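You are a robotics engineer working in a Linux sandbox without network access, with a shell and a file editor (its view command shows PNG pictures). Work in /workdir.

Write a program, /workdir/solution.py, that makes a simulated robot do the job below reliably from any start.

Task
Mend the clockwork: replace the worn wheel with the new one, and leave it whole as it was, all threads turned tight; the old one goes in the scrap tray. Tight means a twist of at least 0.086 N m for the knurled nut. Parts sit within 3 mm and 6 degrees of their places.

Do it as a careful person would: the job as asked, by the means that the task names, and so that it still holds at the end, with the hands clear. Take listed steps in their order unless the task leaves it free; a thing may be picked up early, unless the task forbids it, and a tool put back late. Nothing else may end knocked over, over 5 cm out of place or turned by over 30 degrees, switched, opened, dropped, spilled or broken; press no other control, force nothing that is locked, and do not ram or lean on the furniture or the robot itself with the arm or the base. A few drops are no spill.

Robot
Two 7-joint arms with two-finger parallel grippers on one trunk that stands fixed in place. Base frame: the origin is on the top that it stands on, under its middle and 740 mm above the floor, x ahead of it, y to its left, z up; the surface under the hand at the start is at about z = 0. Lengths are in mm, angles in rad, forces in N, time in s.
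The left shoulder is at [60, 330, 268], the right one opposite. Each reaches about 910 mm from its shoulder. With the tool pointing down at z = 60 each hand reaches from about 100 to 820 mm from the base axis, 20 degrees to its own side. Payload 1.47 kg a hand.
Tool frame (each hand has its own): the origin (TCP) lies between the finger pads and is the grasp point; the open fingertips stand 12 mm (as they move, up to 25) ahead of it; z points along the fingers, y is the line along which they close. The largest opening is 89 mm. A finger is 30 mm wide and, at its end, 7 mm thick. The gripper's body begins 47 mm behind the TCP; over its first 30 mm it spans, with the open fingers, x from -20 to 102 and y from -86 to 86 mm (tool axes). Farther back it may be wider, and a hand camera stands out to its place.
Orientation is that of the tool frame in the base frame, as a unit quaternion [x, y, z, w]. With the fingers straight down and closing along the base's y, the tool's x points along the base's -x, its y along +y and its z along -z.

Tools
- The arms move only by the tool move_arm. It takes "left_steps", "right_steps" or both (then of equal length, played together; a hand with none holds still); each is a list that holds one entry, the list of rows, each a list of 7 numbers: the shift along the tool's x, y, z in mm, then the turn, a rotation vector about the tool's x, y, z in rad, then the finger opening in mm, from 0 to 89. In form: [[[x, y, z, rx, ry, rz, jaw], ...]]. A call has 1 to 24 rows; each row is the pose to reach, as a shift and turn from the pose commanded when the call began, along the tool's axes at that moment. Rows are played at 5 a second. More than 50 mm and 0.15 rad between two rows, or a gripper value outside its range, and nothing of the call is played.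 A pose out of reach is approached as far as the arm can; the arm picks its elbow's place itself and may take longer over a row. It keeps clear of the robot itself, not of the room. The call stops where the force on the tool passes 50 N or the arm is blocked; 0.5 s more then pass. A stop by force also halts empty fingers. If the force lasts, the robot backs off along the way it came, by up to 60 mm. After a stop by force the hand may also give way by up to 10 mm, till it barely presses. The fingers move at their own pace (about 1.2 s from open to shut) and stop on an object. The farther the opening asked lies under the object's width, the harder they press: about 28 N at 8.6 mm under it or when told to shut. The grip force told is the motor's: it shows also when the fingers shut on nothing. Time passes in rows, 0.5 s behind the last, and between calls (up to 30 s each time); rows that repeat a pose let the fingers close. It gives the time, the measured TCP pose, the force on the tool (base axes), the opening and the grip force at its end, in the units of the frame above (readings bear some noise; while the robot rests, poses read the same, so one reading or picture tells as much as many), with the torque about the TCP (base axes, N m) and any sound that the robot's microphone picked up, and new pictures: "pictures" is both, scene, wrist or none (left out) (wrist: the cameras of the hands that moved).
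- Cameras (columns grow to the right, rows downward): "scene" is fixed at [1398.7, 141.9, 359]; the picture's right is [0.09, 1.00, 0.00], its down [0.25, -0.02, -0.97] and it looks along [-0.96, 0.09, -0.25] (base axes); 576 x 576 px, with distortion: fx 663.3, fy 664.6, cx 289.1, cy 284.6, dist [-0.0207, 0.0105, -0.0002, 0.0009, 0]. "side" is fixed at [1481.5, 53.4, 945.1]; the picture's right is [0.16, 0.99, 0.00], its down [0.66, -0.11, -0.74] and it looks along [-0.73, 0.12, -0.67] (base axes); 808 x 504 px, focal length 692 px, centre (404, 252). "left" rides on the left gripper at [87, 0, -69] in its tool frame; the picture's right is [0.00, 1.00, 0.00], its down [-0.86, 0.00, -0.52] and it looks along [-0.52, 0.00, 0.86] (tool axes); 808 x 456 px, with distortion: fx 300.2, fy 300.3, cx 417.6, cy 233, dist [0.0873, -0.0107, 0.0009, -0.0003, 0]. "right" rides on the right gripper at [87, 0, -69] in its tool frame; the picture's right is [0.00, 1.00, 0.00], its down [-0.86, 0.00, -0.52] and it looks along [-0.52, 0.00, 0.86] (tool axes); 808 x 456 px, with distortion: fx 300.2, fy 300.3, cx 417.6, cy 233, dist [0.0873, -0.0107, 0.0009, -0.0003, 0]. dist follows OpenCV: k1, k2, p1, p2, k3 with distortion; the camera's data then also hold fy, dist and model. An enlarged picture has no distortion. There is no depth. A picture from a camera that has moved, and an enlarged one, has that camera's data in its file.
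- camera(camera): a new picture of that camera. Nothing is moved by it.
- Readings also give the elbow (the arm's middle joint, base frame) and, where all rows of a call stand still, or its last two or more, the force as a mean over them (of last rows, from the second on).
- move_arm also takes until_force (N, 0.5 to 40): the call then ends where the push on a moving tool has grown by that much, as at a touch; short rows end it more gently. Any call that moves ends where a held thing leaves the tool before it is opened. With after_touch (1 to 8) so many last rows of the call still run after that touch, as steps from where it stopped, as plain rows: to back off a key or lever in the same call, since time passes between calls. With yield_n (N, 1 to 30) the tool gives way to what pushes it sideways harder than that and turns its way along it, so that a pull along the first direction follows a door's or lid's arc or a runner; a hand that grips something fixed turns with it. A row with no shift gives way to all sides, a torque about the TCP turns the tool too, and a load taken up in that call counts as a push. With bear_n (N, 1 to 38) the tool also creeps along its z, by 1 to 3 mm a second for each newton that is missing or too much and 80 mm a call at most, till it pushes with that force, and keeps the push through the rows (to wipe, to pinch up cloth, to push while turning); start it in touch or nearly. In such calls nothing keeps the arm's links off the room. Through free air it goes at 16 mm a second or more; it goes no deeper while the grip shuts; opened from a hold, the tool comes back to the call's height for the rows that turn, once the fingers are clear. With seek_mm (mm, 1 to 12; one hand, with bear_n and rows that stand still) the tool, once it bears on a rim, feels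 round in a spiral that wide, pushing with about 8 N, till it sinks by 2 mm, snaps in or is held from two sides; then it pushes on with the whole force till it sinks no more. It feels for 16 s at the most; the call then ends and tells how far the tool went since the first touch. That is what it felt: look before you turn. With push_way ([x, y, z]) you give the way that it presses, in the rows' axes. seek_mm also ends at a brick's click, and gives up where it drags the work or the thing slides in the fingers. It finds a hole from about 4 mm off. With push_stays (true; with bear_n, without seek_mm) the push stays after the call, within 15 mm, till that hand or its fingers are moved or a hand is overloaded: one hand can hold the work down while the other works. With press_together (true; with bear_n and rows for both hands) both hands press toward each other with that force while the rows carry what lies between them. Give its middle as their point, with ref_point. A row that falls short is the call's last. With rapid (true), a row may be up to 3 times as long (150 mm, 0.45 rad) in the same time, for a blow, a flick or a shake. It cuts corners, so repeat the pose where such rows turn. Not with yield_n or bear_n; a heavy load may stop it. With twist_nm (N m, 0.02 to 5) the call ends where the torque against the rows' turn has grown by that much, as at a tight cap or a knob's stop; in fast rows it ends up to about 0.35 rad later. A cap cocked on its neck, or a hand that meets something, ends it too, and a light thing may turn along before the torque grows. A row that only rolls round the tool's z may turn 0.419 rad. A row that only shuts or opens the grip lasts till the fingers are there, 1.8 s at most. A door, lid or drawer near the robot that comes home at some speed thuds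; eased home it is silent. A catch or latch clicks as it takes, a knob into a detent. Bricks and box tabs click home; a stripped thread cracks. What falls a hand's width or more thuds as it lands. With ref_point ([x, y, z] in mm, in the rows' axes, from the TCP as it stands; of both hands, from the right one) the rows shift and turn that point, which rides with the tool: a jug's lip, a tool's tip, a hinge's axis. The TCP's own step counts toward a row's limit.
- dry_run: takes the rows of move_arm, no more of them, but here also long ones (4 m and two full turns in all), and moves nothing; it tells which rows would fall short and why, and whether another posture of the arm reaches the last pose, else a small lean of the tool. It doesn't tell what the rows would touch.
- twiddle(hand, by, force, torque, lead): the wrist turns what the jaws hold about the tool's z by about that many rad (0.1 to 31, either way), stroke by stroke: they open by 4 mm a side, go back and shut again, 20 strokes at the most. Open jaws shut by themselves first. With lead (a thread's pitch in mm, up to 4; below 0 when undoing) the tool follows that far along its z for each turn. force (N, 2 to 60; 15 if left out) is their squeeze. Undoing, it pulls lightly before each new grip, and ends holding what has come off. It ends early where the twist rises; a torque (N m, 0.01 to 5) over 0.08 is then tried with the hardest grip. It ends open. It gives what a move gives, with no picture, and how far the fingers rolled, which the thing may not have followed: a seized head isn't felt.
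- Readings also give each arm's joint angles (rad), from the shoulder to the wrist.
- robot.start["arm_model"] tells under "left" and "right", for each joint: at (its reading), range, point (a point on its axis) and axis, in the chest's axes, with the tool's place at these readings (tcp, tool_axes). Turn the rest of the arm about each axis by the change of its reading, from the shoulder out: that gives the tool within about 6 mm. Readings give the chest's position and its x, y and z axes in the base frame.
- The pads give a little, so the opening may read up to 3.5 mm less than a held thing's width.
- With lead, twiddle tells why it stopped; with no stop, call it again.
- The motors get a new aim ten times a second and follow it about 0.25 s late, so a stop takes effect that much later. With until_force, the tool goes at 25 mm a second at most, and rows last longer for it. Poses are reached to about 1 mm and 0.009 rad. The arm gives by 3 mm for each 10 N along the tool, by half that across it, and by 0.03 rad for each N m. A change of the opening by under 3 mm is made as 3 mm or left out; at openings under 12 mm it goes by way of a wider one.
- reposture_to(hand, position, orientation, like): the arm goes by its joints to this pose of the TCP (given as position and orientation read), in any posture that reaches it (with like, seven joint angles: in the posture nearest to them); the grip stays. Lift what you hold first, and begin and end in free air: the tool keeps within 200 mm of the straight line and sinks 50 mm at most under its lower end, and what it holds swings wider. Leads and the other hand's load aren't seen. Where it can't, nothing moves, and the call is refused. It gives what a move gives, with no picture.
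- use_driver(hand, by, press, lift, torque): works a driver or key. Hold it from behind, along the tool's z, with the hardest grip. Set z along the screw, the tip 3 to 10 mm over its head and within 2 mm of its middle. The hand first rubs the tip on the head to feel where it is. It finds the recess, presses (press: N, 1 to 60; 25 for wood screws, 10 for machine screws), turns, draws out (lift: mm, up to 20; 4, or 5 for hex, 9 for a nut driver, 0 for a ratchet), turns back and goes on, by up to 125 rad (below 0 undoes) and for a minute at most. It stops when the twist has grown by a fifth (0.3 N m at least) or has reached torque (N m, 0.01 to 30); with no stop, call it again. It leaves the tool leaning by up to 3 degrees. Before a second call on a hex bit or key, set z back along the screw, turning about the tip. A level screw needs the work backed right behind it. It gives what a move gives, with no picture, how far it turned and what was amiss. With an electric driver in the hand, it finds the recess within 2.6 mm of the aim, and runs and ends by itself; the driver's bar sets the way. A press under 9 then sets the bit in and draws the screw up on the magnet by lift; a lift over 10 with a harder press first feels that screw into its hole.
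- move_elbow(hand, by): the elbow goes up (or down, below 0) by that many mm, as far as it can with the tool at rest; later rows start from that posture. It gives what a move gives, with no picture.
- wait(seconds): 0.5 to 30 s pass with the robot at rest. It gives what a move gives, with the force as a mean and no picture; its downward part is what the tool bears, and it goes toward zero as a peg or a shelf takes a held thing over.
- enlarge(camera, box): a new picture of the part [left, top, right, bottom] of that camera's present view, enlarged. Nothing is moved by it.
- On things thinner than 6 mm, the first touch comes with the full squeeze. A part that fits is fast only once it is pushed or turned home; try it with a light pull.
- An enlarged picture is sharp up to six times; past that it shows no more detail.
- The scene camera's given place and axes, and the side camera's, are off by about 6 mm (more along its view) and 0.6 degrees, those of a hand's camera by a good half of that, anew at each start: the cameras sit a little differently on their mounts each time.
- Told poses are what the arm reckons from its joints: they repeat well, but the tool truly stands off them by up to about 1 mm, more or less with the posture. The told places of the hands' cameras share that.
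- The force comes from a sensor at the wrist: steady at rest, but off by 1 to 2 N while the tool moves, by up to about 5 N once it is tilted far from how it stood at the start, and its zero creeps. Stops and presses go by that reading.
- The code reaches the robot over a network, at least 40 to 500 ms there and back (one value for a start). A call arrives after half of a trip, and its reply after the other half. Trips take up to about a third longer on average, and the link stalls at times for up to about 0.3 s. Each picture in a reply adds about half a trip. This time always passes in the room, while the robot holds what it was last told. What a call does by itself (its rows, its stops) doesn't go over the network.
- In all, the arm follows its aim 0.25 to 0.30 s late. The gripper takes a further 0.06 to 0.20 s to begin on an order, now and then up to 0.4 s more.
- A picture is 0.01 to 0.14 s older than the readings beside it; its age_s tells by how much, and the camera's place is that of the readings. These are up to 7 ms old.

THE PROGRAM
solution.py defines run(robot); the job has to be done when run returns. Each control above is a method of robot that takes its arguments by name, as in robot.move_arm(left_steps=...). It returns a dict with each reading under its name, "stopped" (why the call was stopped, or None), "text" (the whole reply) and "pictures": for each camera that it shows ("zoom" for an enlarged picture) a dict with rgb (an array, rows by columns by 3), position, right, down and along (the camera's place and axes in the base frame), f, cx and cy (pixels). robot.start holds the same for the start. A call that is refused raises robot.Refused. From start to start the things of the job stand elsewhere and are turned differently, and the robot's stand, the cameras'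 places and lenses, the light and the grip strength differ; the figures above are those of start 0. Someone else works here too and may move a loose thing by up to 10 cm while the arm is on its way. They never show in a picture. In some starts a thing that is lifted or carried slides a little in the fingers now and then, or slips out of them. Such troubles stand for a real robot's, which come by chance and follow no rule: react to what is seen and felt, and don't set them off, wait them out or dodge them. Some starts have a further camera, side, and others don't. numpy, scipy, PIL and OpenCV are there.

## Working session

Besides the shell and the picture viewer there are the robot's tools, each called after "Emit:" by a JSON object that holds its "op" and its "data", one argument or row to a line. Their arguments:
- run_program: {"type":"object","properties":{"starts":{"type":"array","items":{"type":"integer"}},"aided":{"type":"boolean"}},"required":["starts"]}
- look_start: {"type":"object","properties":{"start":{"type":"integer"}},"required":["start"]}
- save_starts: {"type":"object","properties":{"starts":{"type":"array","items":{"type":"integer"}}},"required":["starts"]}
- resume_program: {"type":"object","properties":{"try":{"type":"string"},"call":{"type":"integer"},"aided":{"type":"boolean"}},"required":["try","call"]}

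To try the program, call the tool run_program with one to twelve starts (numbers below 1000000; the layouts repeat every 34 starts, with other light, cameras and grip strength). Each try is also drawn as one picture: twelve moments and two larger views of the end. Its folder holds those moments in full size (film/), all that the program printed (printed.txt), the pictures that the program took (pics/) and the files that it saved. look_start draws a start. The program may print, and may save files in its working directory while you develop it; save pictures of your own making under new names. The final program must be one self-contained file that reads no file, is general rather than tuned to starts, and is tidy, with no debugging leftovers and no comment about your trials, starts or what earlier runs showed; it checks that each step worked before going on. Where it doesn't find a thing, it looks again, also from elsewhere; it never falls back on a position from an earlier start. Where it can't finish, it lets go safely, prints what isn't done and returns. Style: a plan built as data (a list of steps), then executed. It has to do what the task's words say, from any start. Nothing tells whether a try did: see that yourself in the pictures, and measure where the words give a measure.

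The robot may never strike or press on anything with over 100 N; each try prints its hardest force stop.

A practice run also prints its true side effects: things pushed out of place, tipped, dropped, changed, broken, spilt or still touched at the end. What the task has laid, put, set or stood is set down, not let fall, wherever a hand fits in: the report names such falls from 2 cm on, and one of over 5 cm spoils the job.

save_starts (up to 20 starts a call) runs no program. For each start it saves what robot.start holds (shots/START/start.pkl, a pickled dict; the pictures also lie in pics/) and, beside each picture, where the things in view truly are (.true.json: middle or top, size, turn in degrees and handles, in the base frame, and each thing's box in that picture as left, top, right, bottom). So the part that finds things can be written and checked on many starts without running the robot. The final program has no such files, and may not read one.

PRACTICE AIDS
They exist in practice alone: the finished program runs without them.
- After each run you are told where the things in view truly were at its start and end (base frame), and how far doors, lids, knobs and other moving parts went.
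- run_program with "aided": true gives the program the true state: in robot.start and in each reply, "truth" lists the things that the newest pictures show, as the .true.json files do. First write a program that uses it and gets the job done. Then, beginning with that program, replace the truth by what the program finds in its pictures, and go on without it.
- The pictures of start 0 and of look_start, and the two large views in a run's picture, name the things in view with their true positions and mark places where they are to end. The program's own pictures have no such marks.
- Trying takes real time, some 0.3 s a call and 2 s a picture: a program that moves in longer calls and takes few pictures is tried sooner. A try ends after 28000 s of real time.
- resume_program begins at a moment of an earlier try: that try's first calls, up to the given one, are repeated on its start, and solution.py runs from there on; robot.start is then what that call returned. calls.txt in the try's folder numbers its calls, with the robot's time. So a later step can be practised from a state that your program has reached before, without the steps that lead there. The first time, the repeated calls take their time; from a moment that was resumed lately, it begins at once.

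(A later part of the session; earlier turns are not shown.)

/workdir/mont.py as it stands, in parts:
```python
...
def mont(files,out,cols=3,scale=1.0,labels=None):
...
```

```bash
cd /workdir; ls; cat lib.py; cat ex3.py; cat mont.py; cat pr.sh
```

```text
ex1.py
ex2.py
ex3.py
head.py
lib.py
mont.py
pics
pr.sh
runs
shots
solution.py
start0
summ.py
t.py
v
import numpy as np, cv2, pickle, json
from scipy.spatial.transform import Rotation as Rot
def down(yaw, tilt=0.0):
    """tool z down; tool x along yaw (deg); tilt about tool y"""
    a=np.radians(yaw); x=np.array([np.cos(a),np.sin(a),0]); z=np.array([0,0,-1.]); y=np.cross(z,x)
    return np.column_stack([x,y,z])@Rot.from_rotvec([0,np.radians(tilt),0]).as_matrix()
class Arm:
    def __init__(s,robot,hand='left'):
        s.robot=robot; s.h=hand; s.take(robot.start); s.cp=s.p.copy(); s.cR=s.R.copy(); s.jaw=s.w
    def take(s,r):
        s.r=r; s.p=np.array(r[s.h+'_position'],float); s.R=Rot.from_quat(r[s.h+'_orientation']).as_matrix()
        s.w=r[s.h+'_width']; s.f=np.array(r[s.h+'_contact_force']); s.t=np.array(r[s.h+'_wrist_torque']); s.q=np.array(r[s.h+'_joint angles'])
        return r
    def sync(s): s.cp=s.p.copy(); s.cR=s.R.copy()
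    def go(s,p=None,R=None,jaw=None,step=40,turn=0.14,hold=0,**kw):
        p=s.cp if p is None else np.array(p,float); R=s.cR if R is None else R; jaw=s.jaw if jaw is None else jaw
        rv=Rot.from_matrix(s.cR.T@R).as_rotvec()
        n=max(1,int(np.ceil(max(np.linalg.norm(p-s.cp)/step,np.linalg.norm(rv)/turn))))
        p0,R0=s.cp.copy(),s.cR.copy()
        poses=[(p0+(p-p0)*k/n,R0@Rot.from_rotvec(rv*k/n).as_matrix()) for k in range(1,n+1)]+[(p,R)]*hold
        while poses:
            part,poses=poses[:24],poses[24:]
            rows=[[*map(float,s.cR.T@(a-s.cp)),*map(float,Rot.from_matrix(s.cR.T@b).as_rotvec()),float(jaw)] for a,b in part]
            r=s.take(s.robot.move_arm(**{s.h+'_steps':[rows]},**kw))
            s.cp,s.cR=part[-1][0].copy(),part[-1][1].copy(); s.jaw=jaw
            if r['stopped']:
                s.sync(); break
        return r
    def st(s,tag=''):
        print(tag,'t',s.r['clock'],'p',s.p,'err',np.round(s.p-s.cp,1),'w',s.w,'gf',s.r[s.h+'_finger_force'],'F',s.f,'T',s.t,'q',s.q,'stop',s.r['stopped'])
def truth(r,name):
    return [t for t in r['truth'] if t['name']==name]
def proj(p,P):
    d=np.asarray(P,float)-p['position']; z=d@p['along']
    return np.array([p['cx']+p['f']*(d@p['right'])/z,p['cy']+p['f']*(d@p['down'])/z])
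OUT={}
def shot(robot,n,P=None,half=80,cam='left'):
    r=robot.camera(camera=cam); p=r['pictures'][cam]
    if P is not None:
        x,y=proj(p,P); H,W=p['rgb'].shape[:2]; hy=half*H/W
        x=np.clip(x,half,W-half); y=np.clip(y,hy,H-hy)
        r=robot.enlarge(camera=cam,box=[float(x-half),float(y-hy),float(x+half),float(y+hy)]); p=r['pictures']['zoom']
    OUT[n]=p
    cv2.imwrite('s_'+n+'.png',p['rgb'][...,::-1])
    pickle.dump(OUT,open('out.pkl','wb'))
    return p
class Kin:
    def __init__(s,start,hand):
        m=start['arm_model'][hand]; s.at=np.array(m['at']); s.pt=np.array(m['point']); s.ax=np.array(m['axis']); s.tcp=np.array(m['tcp']); s.TA=np.array(m['tool_axes']).T
        s.C=np.array(start['chest axes']).T; s.c=np.array(start['chest position']); s.rng=np.array(m['range'])
    def fk(s,q):
        R=np.eye(3); t=np.zeros(3); pts=[]; axs=[]
        for a,p,d in zip(s.ax,s.pt,np.array(q)-s.at):
            pts.append(s.C@(R@p+t)+s.c); axs.append(s.C@R@a)
            Q=Rot.from_rotvec(a/np.linalg.norm(a)*d).as_matrix(); t=t+R@(p-Q@p); R=R@Q
        return s.C@(R@s.tcp+t)+s.c, s.C@R@s.TA, np.array(pts), np.array(axs)
    def ik(s,p,R,q0,free=(0,1,3,4,5,6)):
        q=np.array(q0,float); free=list(free)
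        for _ in range(100):
            P,Q,pts,axs=s.fk(q)
            e=np.r_[(p-P)/300,Rot.from_matrix(R@Q.T).as_rotvec()]
            J=np.vstack([np.cross(axs,P-pts).T/300,axs.T])[:,free]
            d=J.T@np.linalg.solve(J@J.T+1e-3*np.eye(6),e); q[free]+=d*min(1,0.3/max(1e-9,abs(d).max()))
            if np.linalg.norm(e)<1e-4: break
        return q,np.linalg.norm(e)
def quat(R): return [float(x) for x in Rot.from_matrix(R).as_quat()]
def play(A,poses,**kw):
    rows=[[*map(float,A.cR.T@(a-A.cp)),*map(float,Rot.from_matrix(A.cR.T@b).as_rotvec()),float(j)] for a,b,j in poses]
    r=A.take(A.robot.move_arm(**{A.h+'_steps':[rows]},**kw))
    A.cp,A.cR,A.jaw=poses[-1][0].copy(),poses[-1][1].copy(),poses[-1][2]
    if r['stopped']: A.sync()
    return r
def yaw_of(R): return np.degrees(np.arctan2(R[1,0],R[0,0]))
def rerr(A,R): return np.degrees(Rot.from_matrix(A.R@R.T).as_rotvec())
Z=np.array([0,0,1.])
def run(robot):
    np.set_printoptions(precision=2,suppress=True,linewidth=200)
    A=Arm(robot); B=Arm(robot,'right'); K=Kin(robot.start,'left')
    T=robot.start['truth']; ck=[t for t in T if t['name']=='clockwork'][0]
    c=np.array([*ck['centre'][:2],0.]); u=np.array([.7071,.7071,0]); v=np.array([-.7071,.7071,0])
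    def W(a,b,z): return c+a*u+b*v+z*Z
    sh=np.array([60,-330,0.]); d=B.p-sh; az=np.arctan2(d[1],d[0]); turn=min(0,np.radians(-15)-az)
    n=int(abs(turn)/0.06)+1; P=[]
    for k in range(1,n+1):
        Q=Rot.from_rotvec([0,0,turn*k/n]).as_matrix(); P.append((sh+Q@d,Q@B.R,88))
    play(B,P); B.st('right')
    A.go([*A.p[:2],max(A.p[2],350)])
    p=W(-30,-110,340); R=down(-45)
    q,e=K.ik(p,R,[0,0.2,0,1.4,0,1.2,-0.5])
    A.take(robot.reposture_to(hand='left',position=p.tolist(),orientation=quat(R),like=q.tolist())); A.sync(); A.st()
    D={}
    l=robot.start['pictures']['left']; R0=Rot.from_quat(robot.start['left_orientation']).as_matrix()
    mp=R0.T@(l['position']-robot.start['left_position']); mR=R0.T@np.column_stack([l['right'],l['down'],l['along']])
    def keep(n,r,k):
        p=dict(r['pictures'][k]); p['tcp']=A.p.copy(); p['toolR']=A.R.copy(); p['truth']=r.get('truth'); D[n]=p
    def full(n): keep(n,robot.camera(camera='left'),'left')
    def zoom(n,pts,pad):
        M=A.R@mR; p=dict(l,position=A.p+A.R@mp,right=M[:,0],down=M[:,1],along=M[:,2])
        xy=np.array([proj(p,P) for P in pts]); lo=np.maximum(xy.min(0)-pad,0); hi=np.minimum(xy.max(0)+pad,[808,456])
        keep(n,robot.enlarge(camera='left',box=[*map(float,lo),*map(float,hi)]),'zoom')
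    full('survey')
    J=[W(a,0,90) for a in (-45,54)]
    for k,(a,b,z,y) in enumerate([(-40,-20,250,-45),(40,-20,250,45),(4,0,160,45),(4,0,160,-45),(4,0,160,-135),(4,0,250,-135)]):
        A.go(W(a,b,z),down(y),hold=1); A.st('cal'); zoom('cal%d'%k,J,22)
        if k in (2,3): full('calfull%d'%k)
    A.go(W(-92,0,200),down(-45)); A.go(W(-92,0,160),down(45),jaw=36,hold=1); zoom('nut',[W(-92,0,106)],38)
    w=[t for t in T if t['name']=='new wheel']
    if w:
        w=np.array(w[0]['centre']); A.go([*w[:2],160],hold=1); full('wheelfull'); zoom('wheel',[w+20*Z],50)
        A.go([*w[:2],w[2]+80],hold=1); zoom('wheel2',[w+20*Z],60)
        A.go([*w[:2],160])
    A.go(p,down(-45)); full('survey2')
    A.go(jaw=0,hold=3); A.st('shut')
    pickle.dump(D,open('data.pkl','wb'))
import sys,cv2,numpy as np
def mont(files,out,cols=3,scale=1.0,labels=None):
    ims=[cv2.imread(f) if isinstance(f,str) else f for f in files]
    ims=[cv2.resize(i,None,fx=scale,fy=scale,interpolation=cv2.INTER_AREA if scale<1 else cv2.INTER_CUBIC) for i in ims]
    h=max(i.shape[0] for i in ims); w=max(i.shape[1] for i in ims)
    rows=(len(ims)+cols-1)//cols
    M=np.zeros((rows*h,cols*w,3),np.uint8)
    for k,i in enumerate(ims):
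        i=i.copy()
        lab=labels[k] if labels else (files[k][-28:] if isinstance(files[k],str) else str(k))
        cv2.putText(i,lab,(3,14),0,0.5,(0,0,0),3);cv2.putText(i,lab,(3,14),0,0.5,(0,255,255),1)
        M[k//cols*h:k//cols*h+i.shape[0],k%cols*w:k%cols*w+i.shape[1]]=i
    cv2.imwrite(out,M)
if __name__=='__main__':
    mont(sys.argv[4:],sys.argv[1],int(sys.argv[2]),float(sys.argv[3]))
#!/bin/bash
d=$(ls -d runs/* | tail -1); [ -n "$1" ] && d=$(ls -d runs/$1* | tail -1)
sed 's/ q \[[^]]*\]//; s/; the commanded.*//; s/(left hand)//' $d/printed.txt | cut -c1-${2:-220}; tail -1 $d/calls.txt
```

```bash
cd /workdir; ls runs; ls runs/015_start0; python3 -c "
import pickle
d=pickle.load(open('runs/015_start0/data.pkl','rb'))
for k,v in d.items():
    print(k,{a:(b.shape if hasattr(b,'shape') else (b if not isinstance(b,(list,dict)) else len(b))) for a,b in v.items()})
import json
print(json.dumps(d['survey']['truth'])[:3500])
"
```

```text
003_start4
004_start4
005_start4
006_start4
007_start4
008_start4
009_start4
010_start4
011_start4
012_start4
013_start4
014_start4
015_start0
015_start1
015_start13
015_start14
015_start19
015_start2
015_start22
015_start25
015_start32
015_start46
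015_start5
015_start7
calls.txt
data.pkl
film
film.png
pics
printed.txt
solution.py
survey {'position': (3,), 'right': (3,), 'down': (3,), 'along': (3,), 'f': 300.2, 'cx': 417.6, 'cy': 233.0, 'fy': 300.3, 'dist': (5,), 'model': 'radial', 'age_s': 0.048, 'rgb': (456, 808, 3), 'tcp': (3,), 'toolR': (3, 3), 'truth': 13}
cal0 {'position': (3,), 'right': (3,), 'down': (3,), 'along': (3,), 'f': 1518.0, 'cx': 664.2, 'cy': 390.8, 'age_s': 0.024, 'rgb': (455, 808, 3), 'tcp': (3,), 'toolR': (3, 3), 'truth': 13}
cal1 {'position': (3,), 'right': (3,), 'down': (3,), 'along': (3,), 'f': 941.6, 'cx': 477.1, 'cy': 294.0, 'age_s': 0.041, 'rgb': (455, 808, 3), 'tcp': (3,), 'toolR': (3, 3), 'truth': 13}
cal2 {'position': (3,), 'right': (3,), 'down': (3,), 'along': (3,), 'f': 682.3, 'cx': 401.3, 'cy': 250.2, 'age_s': 0.041, 'rgb': (455, 808, 3), 'tcp': (3,), 'toolR': (3, 3), 'truth': 13}
calfull2 {'position': (3,), 'right': (3,), 'down': (3,), 'along': (3,), 'f': 300.2, 'cx': 417.6, 'cy': 233.0, 'fy': 300.3, 'dist': (5,), 'model': 'radial', 'age_s': 0.031, 'rgb': (456, 808, 3), 'tcp': (3,), 'toolR': (3, 3), 'truth': 13}
cal3 {'position': (3,), 'right': (3,), 'down': (3,), 'along': (3,), 'f': 1091.6, 'cx': 404.1, 'cy': 215.1, 'age_s': 0.047, 'rgb': (455, 808, 3), 'tcp': (3,), 'toolR': (3, 3), 'truth': 13}
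calfull3 {'position': (3,), 'right': (3,), 'down': (3,), 'along': (3,), 'f': 300.2, 'cx': 417.6, 'cy': 233.0, 'fy': 300.3, 'dist': (5,), 'model': 'radial', 'age_s': 0.044, 'rgb': (456, 808, 3), 'tcp': (3,), 'toolR': (3, 3), 'truth': 13}
cal4 {'position': (3,), 'right': (3,), 'down': (3,), 'along': (3,), 'f': 687.9, 'cx': 403.0, 'cy': 244.0, 'age_s': 0.051, 'rgb': (455, 808, 3), 'tcp': (3,), 'toolR': (3, 3), 'truth': 13}
cal5 {'position': (3,), 'right': (3,), 'down': (3,), 'along': (3,), 'f': 856.7, 'cx': 401.9, 'cy': 397.0, 'age_s': 0.037, 'rgb': (455, 808, 3), 'tcp': (3,), 'toolR': (3, 3), 'truth': 13}
nut {'position': (3,), 'right': (3,), 'down': (3,), 'along': (3,), 'f': 1805.0, 'cx': 401.1, 'cy': 103.1, 'age_s': 0.048, 'rgb': (455, 808, 3), 'tcp': (3,), 'toolR': (3, 3), 'truth': 14}
wheelfull {'position': (3,), 'right': (3,), 'down': (3,), 'along': (3,), 'f': 300.2, 'cx': 417.6, 'cy': 233.0, 'fy': 300.3, 'dist': (5,), 'model': 'radial', 'age_s': 0.054, 'rgb': (456, 808, 3), 'tcp': (3,), 'toolR': (3, 3), 'truth': 12}
wheel {'position': (3,), 'right': (3,), 'down': (3,), 'along': (3,), 'f': 1373.8, 'cx': 404.5, 'cy': 379.2, 'age_s': 0.05, 'rgb': (455, 808, 3), 'tcp': (3,), 'toolR': (3, 3), 'truth': 12}
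wheel2 {'position': (3,), 'right': (3,), 'down': (3,), 'along': (3,), 'f': 1143.9, 'cx': 403.2, 'cy': 175.7, 'age_s': 0.041, 'rgb': (455, 808, 3), 'tcp': (3,), 'toolR': (3, 3), 'truth': 14}
survey2 {'position': (3,), 'right': (3,), 'down': (3,), 'along': (3,), 'f': 300.2, 'cx': 417.6, 'cy': 233.0, 'fy': 300.3, 'dist': (5,), 'model': 'radial', 'age_s': 0.029, 'rgb': (456, 808, 3), 'tcp': (3,), 'toolR': (3, 3), 'truth': 13}
[{"name": "barrel wheel", "centre": [573.0, 212.0, 50.0], "size": [57.0, 57.0, 27.0], "yaw": 45.0, "tilt": 0, "foot_top_z": [36.0, 63.0]}, {"name": "six spoke wheel", "centre": [598.0, 238.0, 53.0], "size": [51.0, 51.0, 34.0], "yaw": 45.0, "tilt": 0, "foot_top_z": [36.0, 70.0]}, {"name": "escape wheel", "centre": [643.0, 282.0, 60.0], "size": [37.0, 37.0, 48.0], "yaw": 45.0, "tilt": 0, "foot_top_z": [36.0, 84.0]}, {"name": "new wheel", "centre": [518.0, -35.0, 21.0], "size": [45.0, 45.0, 41.0], "yaw": -85.0, "tilt": 0, "foot_top_z": [0.0, 41.0]}, {"name": "movement bridge", "centre": [605.0, 244.0, 85.0], "size": [208.0, 20.0, 11.0], "yaw": 45.0, "tilt": 0, "foot_top_z": [79.0, 90.0]}, {"name": "knurled nut", "centre": [539.0, 179.0, 98.0], "size": [24.0, 24.0, 16.0], "yaw": 45.0, "tilt": 0, "foot_top_z": [90.0, 106.0]}, {"name": "knurled nut", "centre": [670.0, 309.0, 98.0], "size": [24.0, 24.0, 16.0], "yaw": 45.0, "tilt": 0, "foot_top_z": [90.0, 106.0]}, {"name": "worn wheel", "centre": [621.0, 261.0, 57.0], "size": [45.0, 45.0, 41.0], "yaw": 45.0, "tilt": 0, "foot_top_z": [36.0, 77.0]}, {"name": "scrap tray", "top": [803.0, 258.0, 16.0], "size": [100.0, 90.0], "yaw": 45.0}, {"name": "clockwork", "centre": [605.0, 244.0, 55.0], "size": [230.0, 100.0, 85.0], "yaw": 45.0, "tilt": 0, "foot_top_z": [12.0, 97.0]}, {"name": "green project board", "centre":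 [647.0, 202.0, 16.0], "size": [440.0, 260.0, 31.0], "yaw": 45.0, "tilt": 0, "foot_top_z": [0.0, 31.0]}, {"name": "scrap tray", "centre": [803.0, 258.0, 23.0], "size": [110.0, 100.0, 22.0], "yaw": 45.0, "tilt": 0, "foot_top_z": [12.0, 34.0]}, {"name": "clock leaflet", "centre": [479.0, 473.0, 133.0], "size": [420.0, 193.0, 265.0], "yaw": 34.0, "tilt": 0, "foot_top_z": [0.0, 265.0]}]
```

```bash
cd /workdir; cat > dsv.py <<'E'
import pickle,sys,glob,cv2
from mont import mont
S=[0,1,2,5,7,13,14,19,22,25,32,46]
def load(s): return pickle.load(open(f'runs/015_start{s}/data.pkl','rb'))
if __name__=='__main__':
    k=sys.argv[1]; ims=[];lab=[]
    for s in S:
        d=load(s)
        if k in d: ims.append(d[k]['rgb'][...,::-1].copy()); lab.append(f'{s} {k}')
    mont(ims,'v/m.png',3,float(sys.argv[2]),lab)
E
python3 dsv.py survey 0.8
```

```text
(no output)
```

View /workdir/v/m.png

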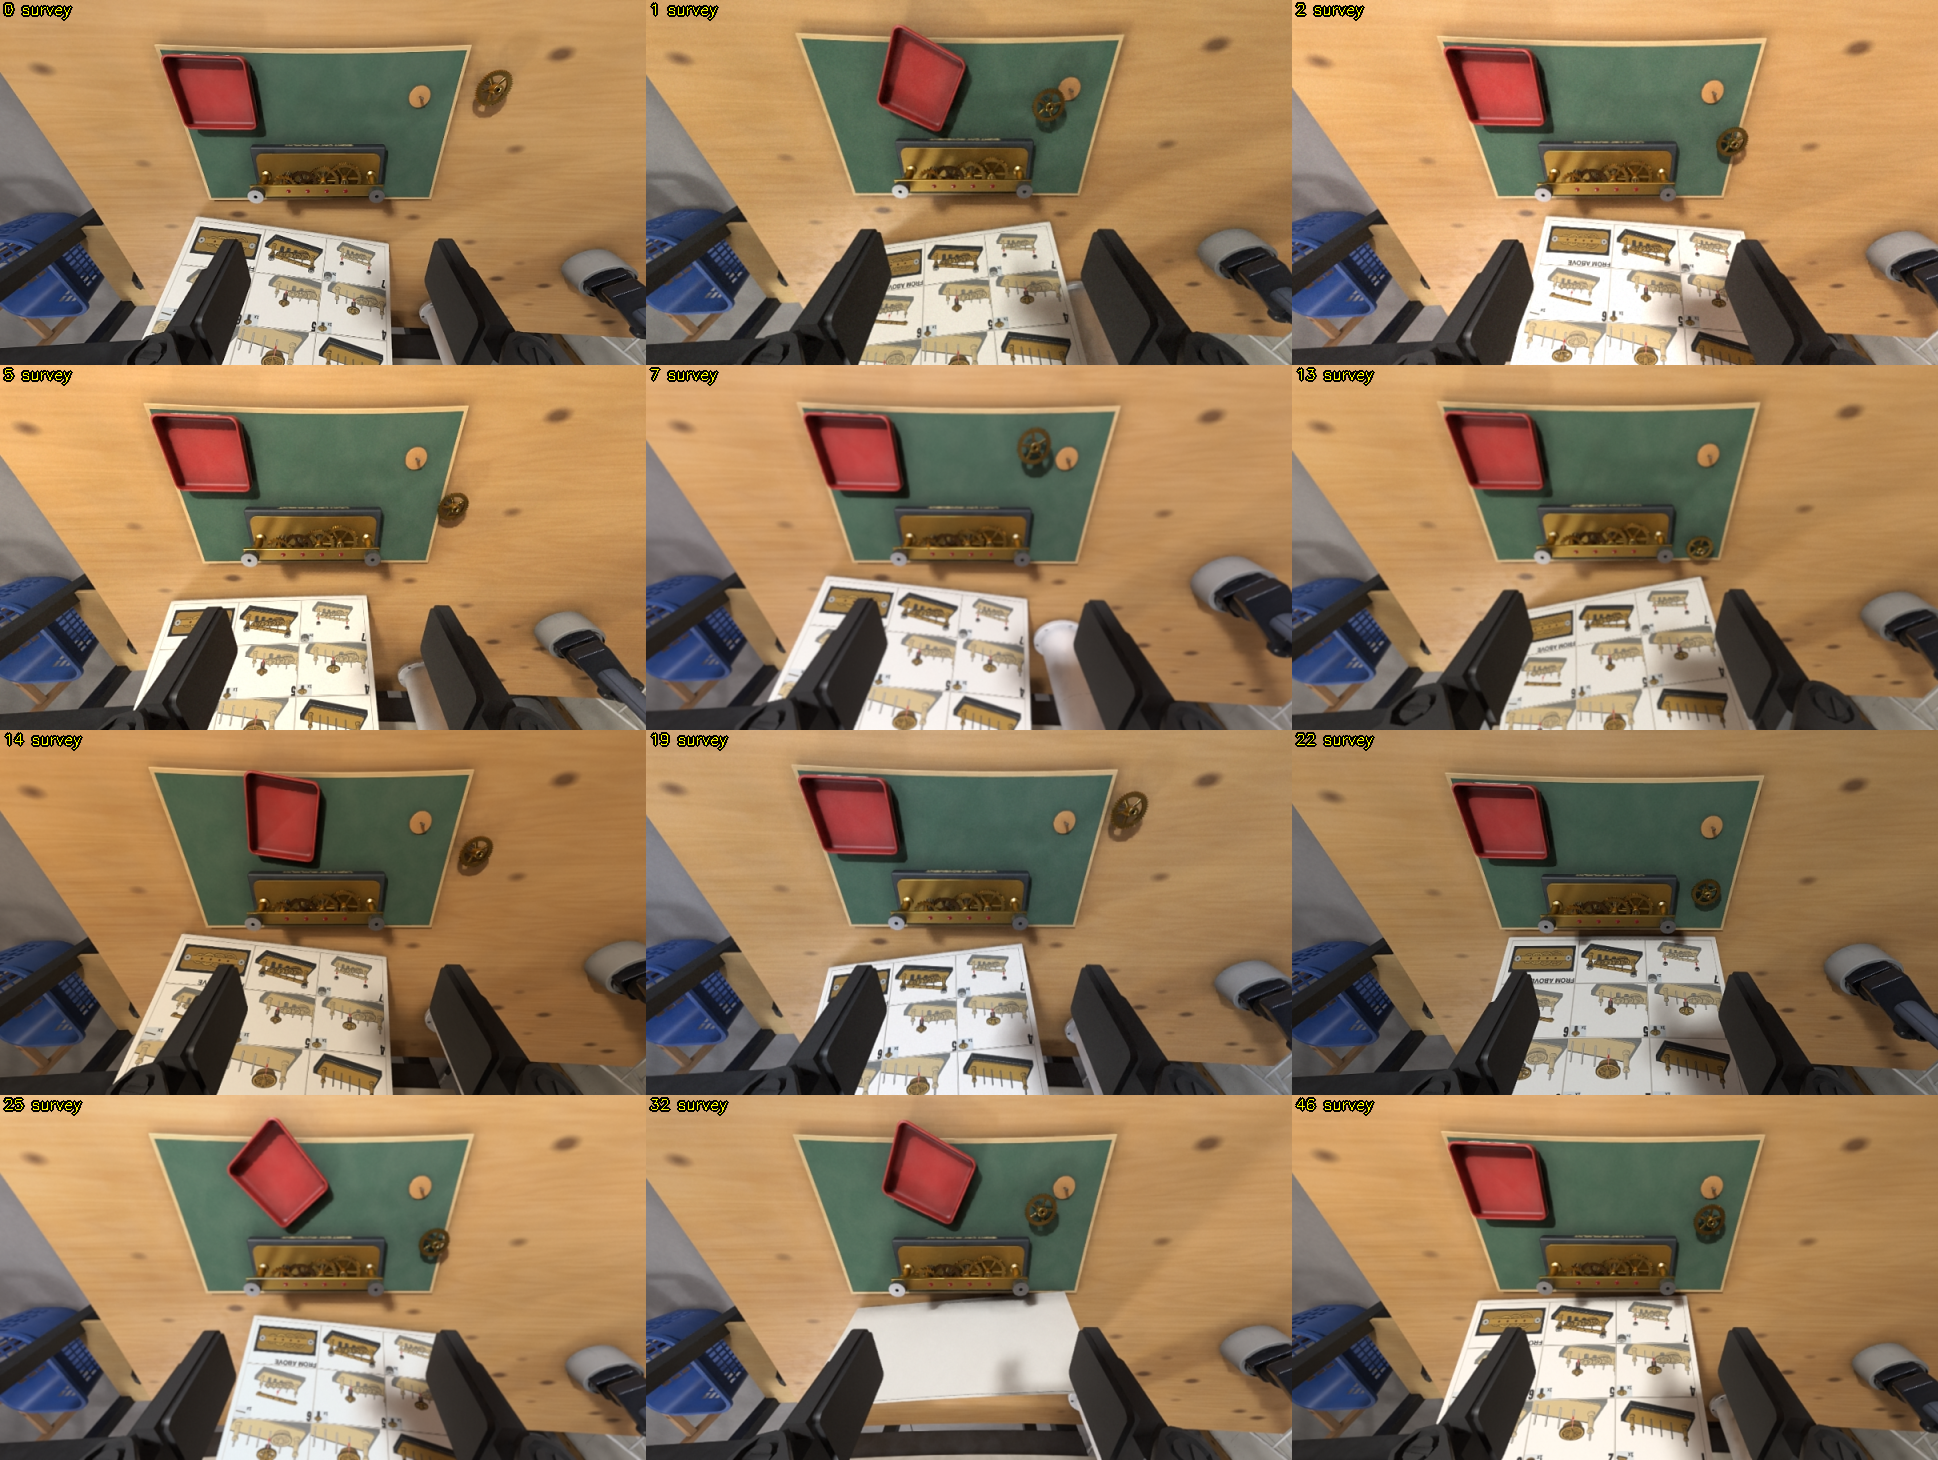

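```bash
cd /workdir; python3 - <<'E'
from dsv import *
ims=[];lab=[]
for s in (1,7,22):
    d=load(s)
    for k in ('cal0','cal1','cal2','cal3','cal4','cal5'):
        ims.append(d[k]['rgb'][...,::-1].copy()); lab.append(f'{s} {k}')
mont(ims,'v/m.png',3,0.6,lab)
ims=[];lab=[]
for s in (0,1,2,7,13,25):
    d=load(s)
    for k in ('nut','wheel','wheel2'):
        ims.append(d[k]['rgb'][...,::-1].copy()); lab.append(f'{s} {k}')
mont(ims,'v/m2.png',3,0.6,lab)
E
```

```text
(no output)
```

View /workdir/v/m.png

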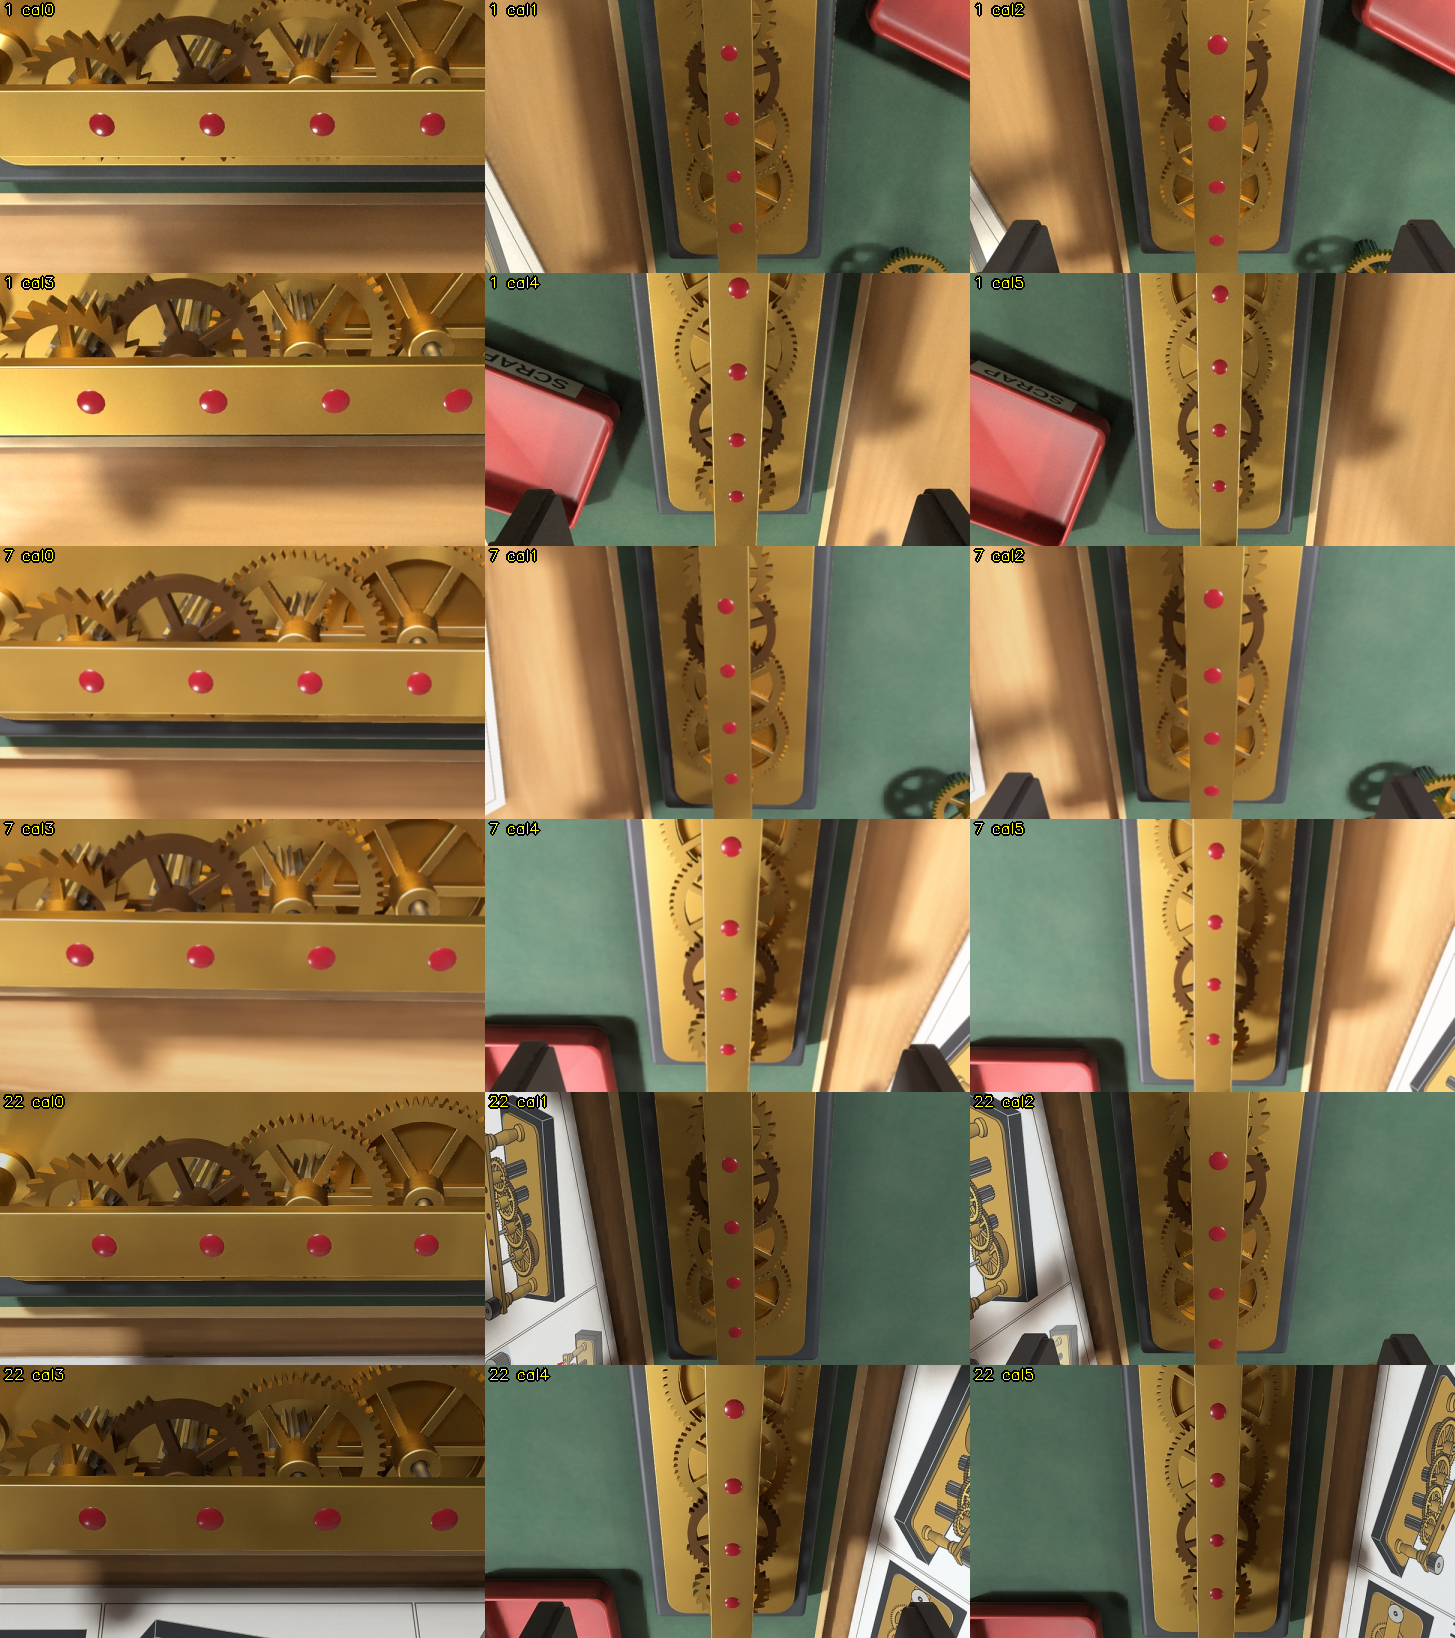

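View /workdir/v/m2.png

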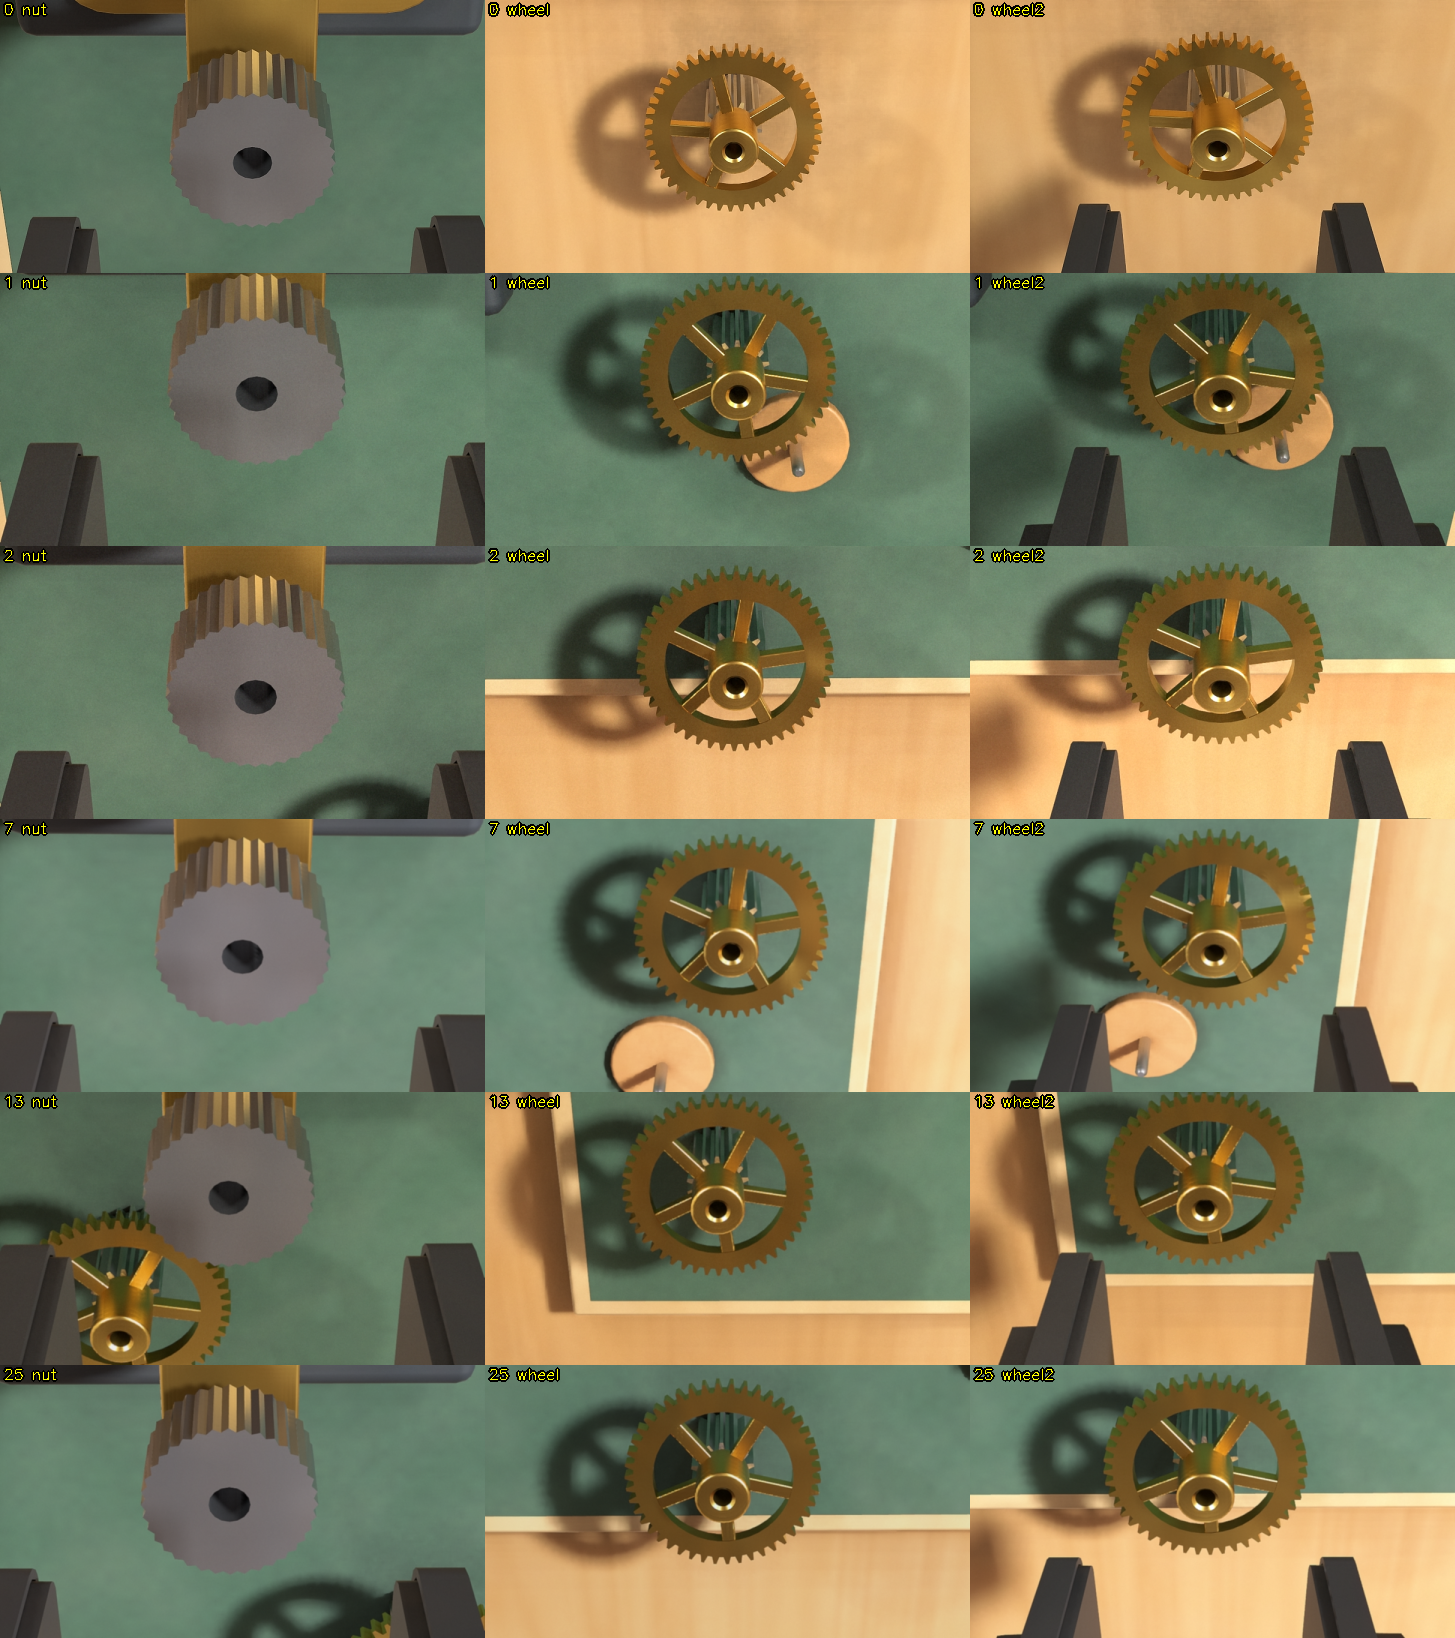

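```bash
cd /workdir; cat > vis0.py <<'E'
import numpy as np, cv2
from scipy.spatial.transform import Rotation as Rot
from scipy.optimize import least_squares
class View:
    def __init__(s,pic,fix=np.zeros(6)):
        s.pic=pic; s.rgb=pic['rgb']
        s.K=np.array([[pic['f'],0,pic['cx']],[0,pic.get('fy',pic['f']),pic['cy']],[0,0,1.]])
        s.dist=np.array(pic.get('dist',np.zeros(5)),float)
        s.adjust(fix)
    def adjust(s,fix):
        A=np.column_stack([s.pic['right'],s.pic['down'],s.pic['along']])
        s.eye=s.pic['position']+A@fix[:3]; s.axes=A@Rot.from_rotvec(fix[3:6]).as_matrix(); return s
    def pixel(s,P):
        d=(np.asarray(P,float)-s.eye)@s.axes
        z=np.maximum(d[...,2],1e-3); x=d[...,0]/z; y=d[...,1]/z; r=np.minimum(x*x+y*y,4); k1,k2,p1,p2,k3=s.dist
        g=1+r*(k1+r*(k2+r*k3))
        xd=x*g+2*p1*x*y+p2*(r+2*x*x); yd=y*g+p1*(r+2*y*y)+2*p2*x*y
        return np.stack([s.K[0,0]*xd+s.K[0,2],s.K[1,1]*yd+s.K[1,2]],-1)
    def ray(s,uv):
        n=cv2.undistortPoints(np.asarray(uv,float).reshape(-1,1,2),s.K,s.dist).reshape(-1,2)
        return np.c_[n,np.ones(len(n))]@s.axes.T
    def on_plane(s,uv,z):
        d=s.ray(uv); return s.eye+d*((z-s.eye[2])/d[:,2])[:,None]
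    def flat(s,c,z,half,res):
        n=int(half/res); g=np.arange(-n,n+1)*res
        X,Y=np.meshgrid(c[0]+g,c[1]+g); P=np.dstack([X,Y,np.full_like(X,z)])
        uv=s.pixel(P).astype(np.float32)
        im=cv2.remap(s.rgb,uv[...,0],uv[...,1],cv2.INTER_LINEAR,borderMode=cv2.BORDER_CONSTANT)
        return im,P
def redness(rgb):
    f=cv2.GaussianBlur(rgb.astype(np.float32),(0,0),0.8); R,G,B=f[...,0],f[...,1],f[...,2]
    return (R+B-2*G)/(R+G+B+20)
E
python3 - <<'E'
from dsv import *
from vis0 import *
ims=[];lab=[]
for s,k in ((1,'cal1'),(7,'cal4'),(22,'cal3'),(22,'survey'),(7,'survey'),(14,'survey')):
    d=load(s); r=redness(d[k]['rgb']); ims.append(cv2.applyColorMap(np.clip((r+0.3)/1.1*255,0,255).astype(np.uint8),cv2.COLORMAP_JET)); lab.append(k)
mont(ims,'v/m.png',2,0.9,lab)
E
```

```text
(no output)
```

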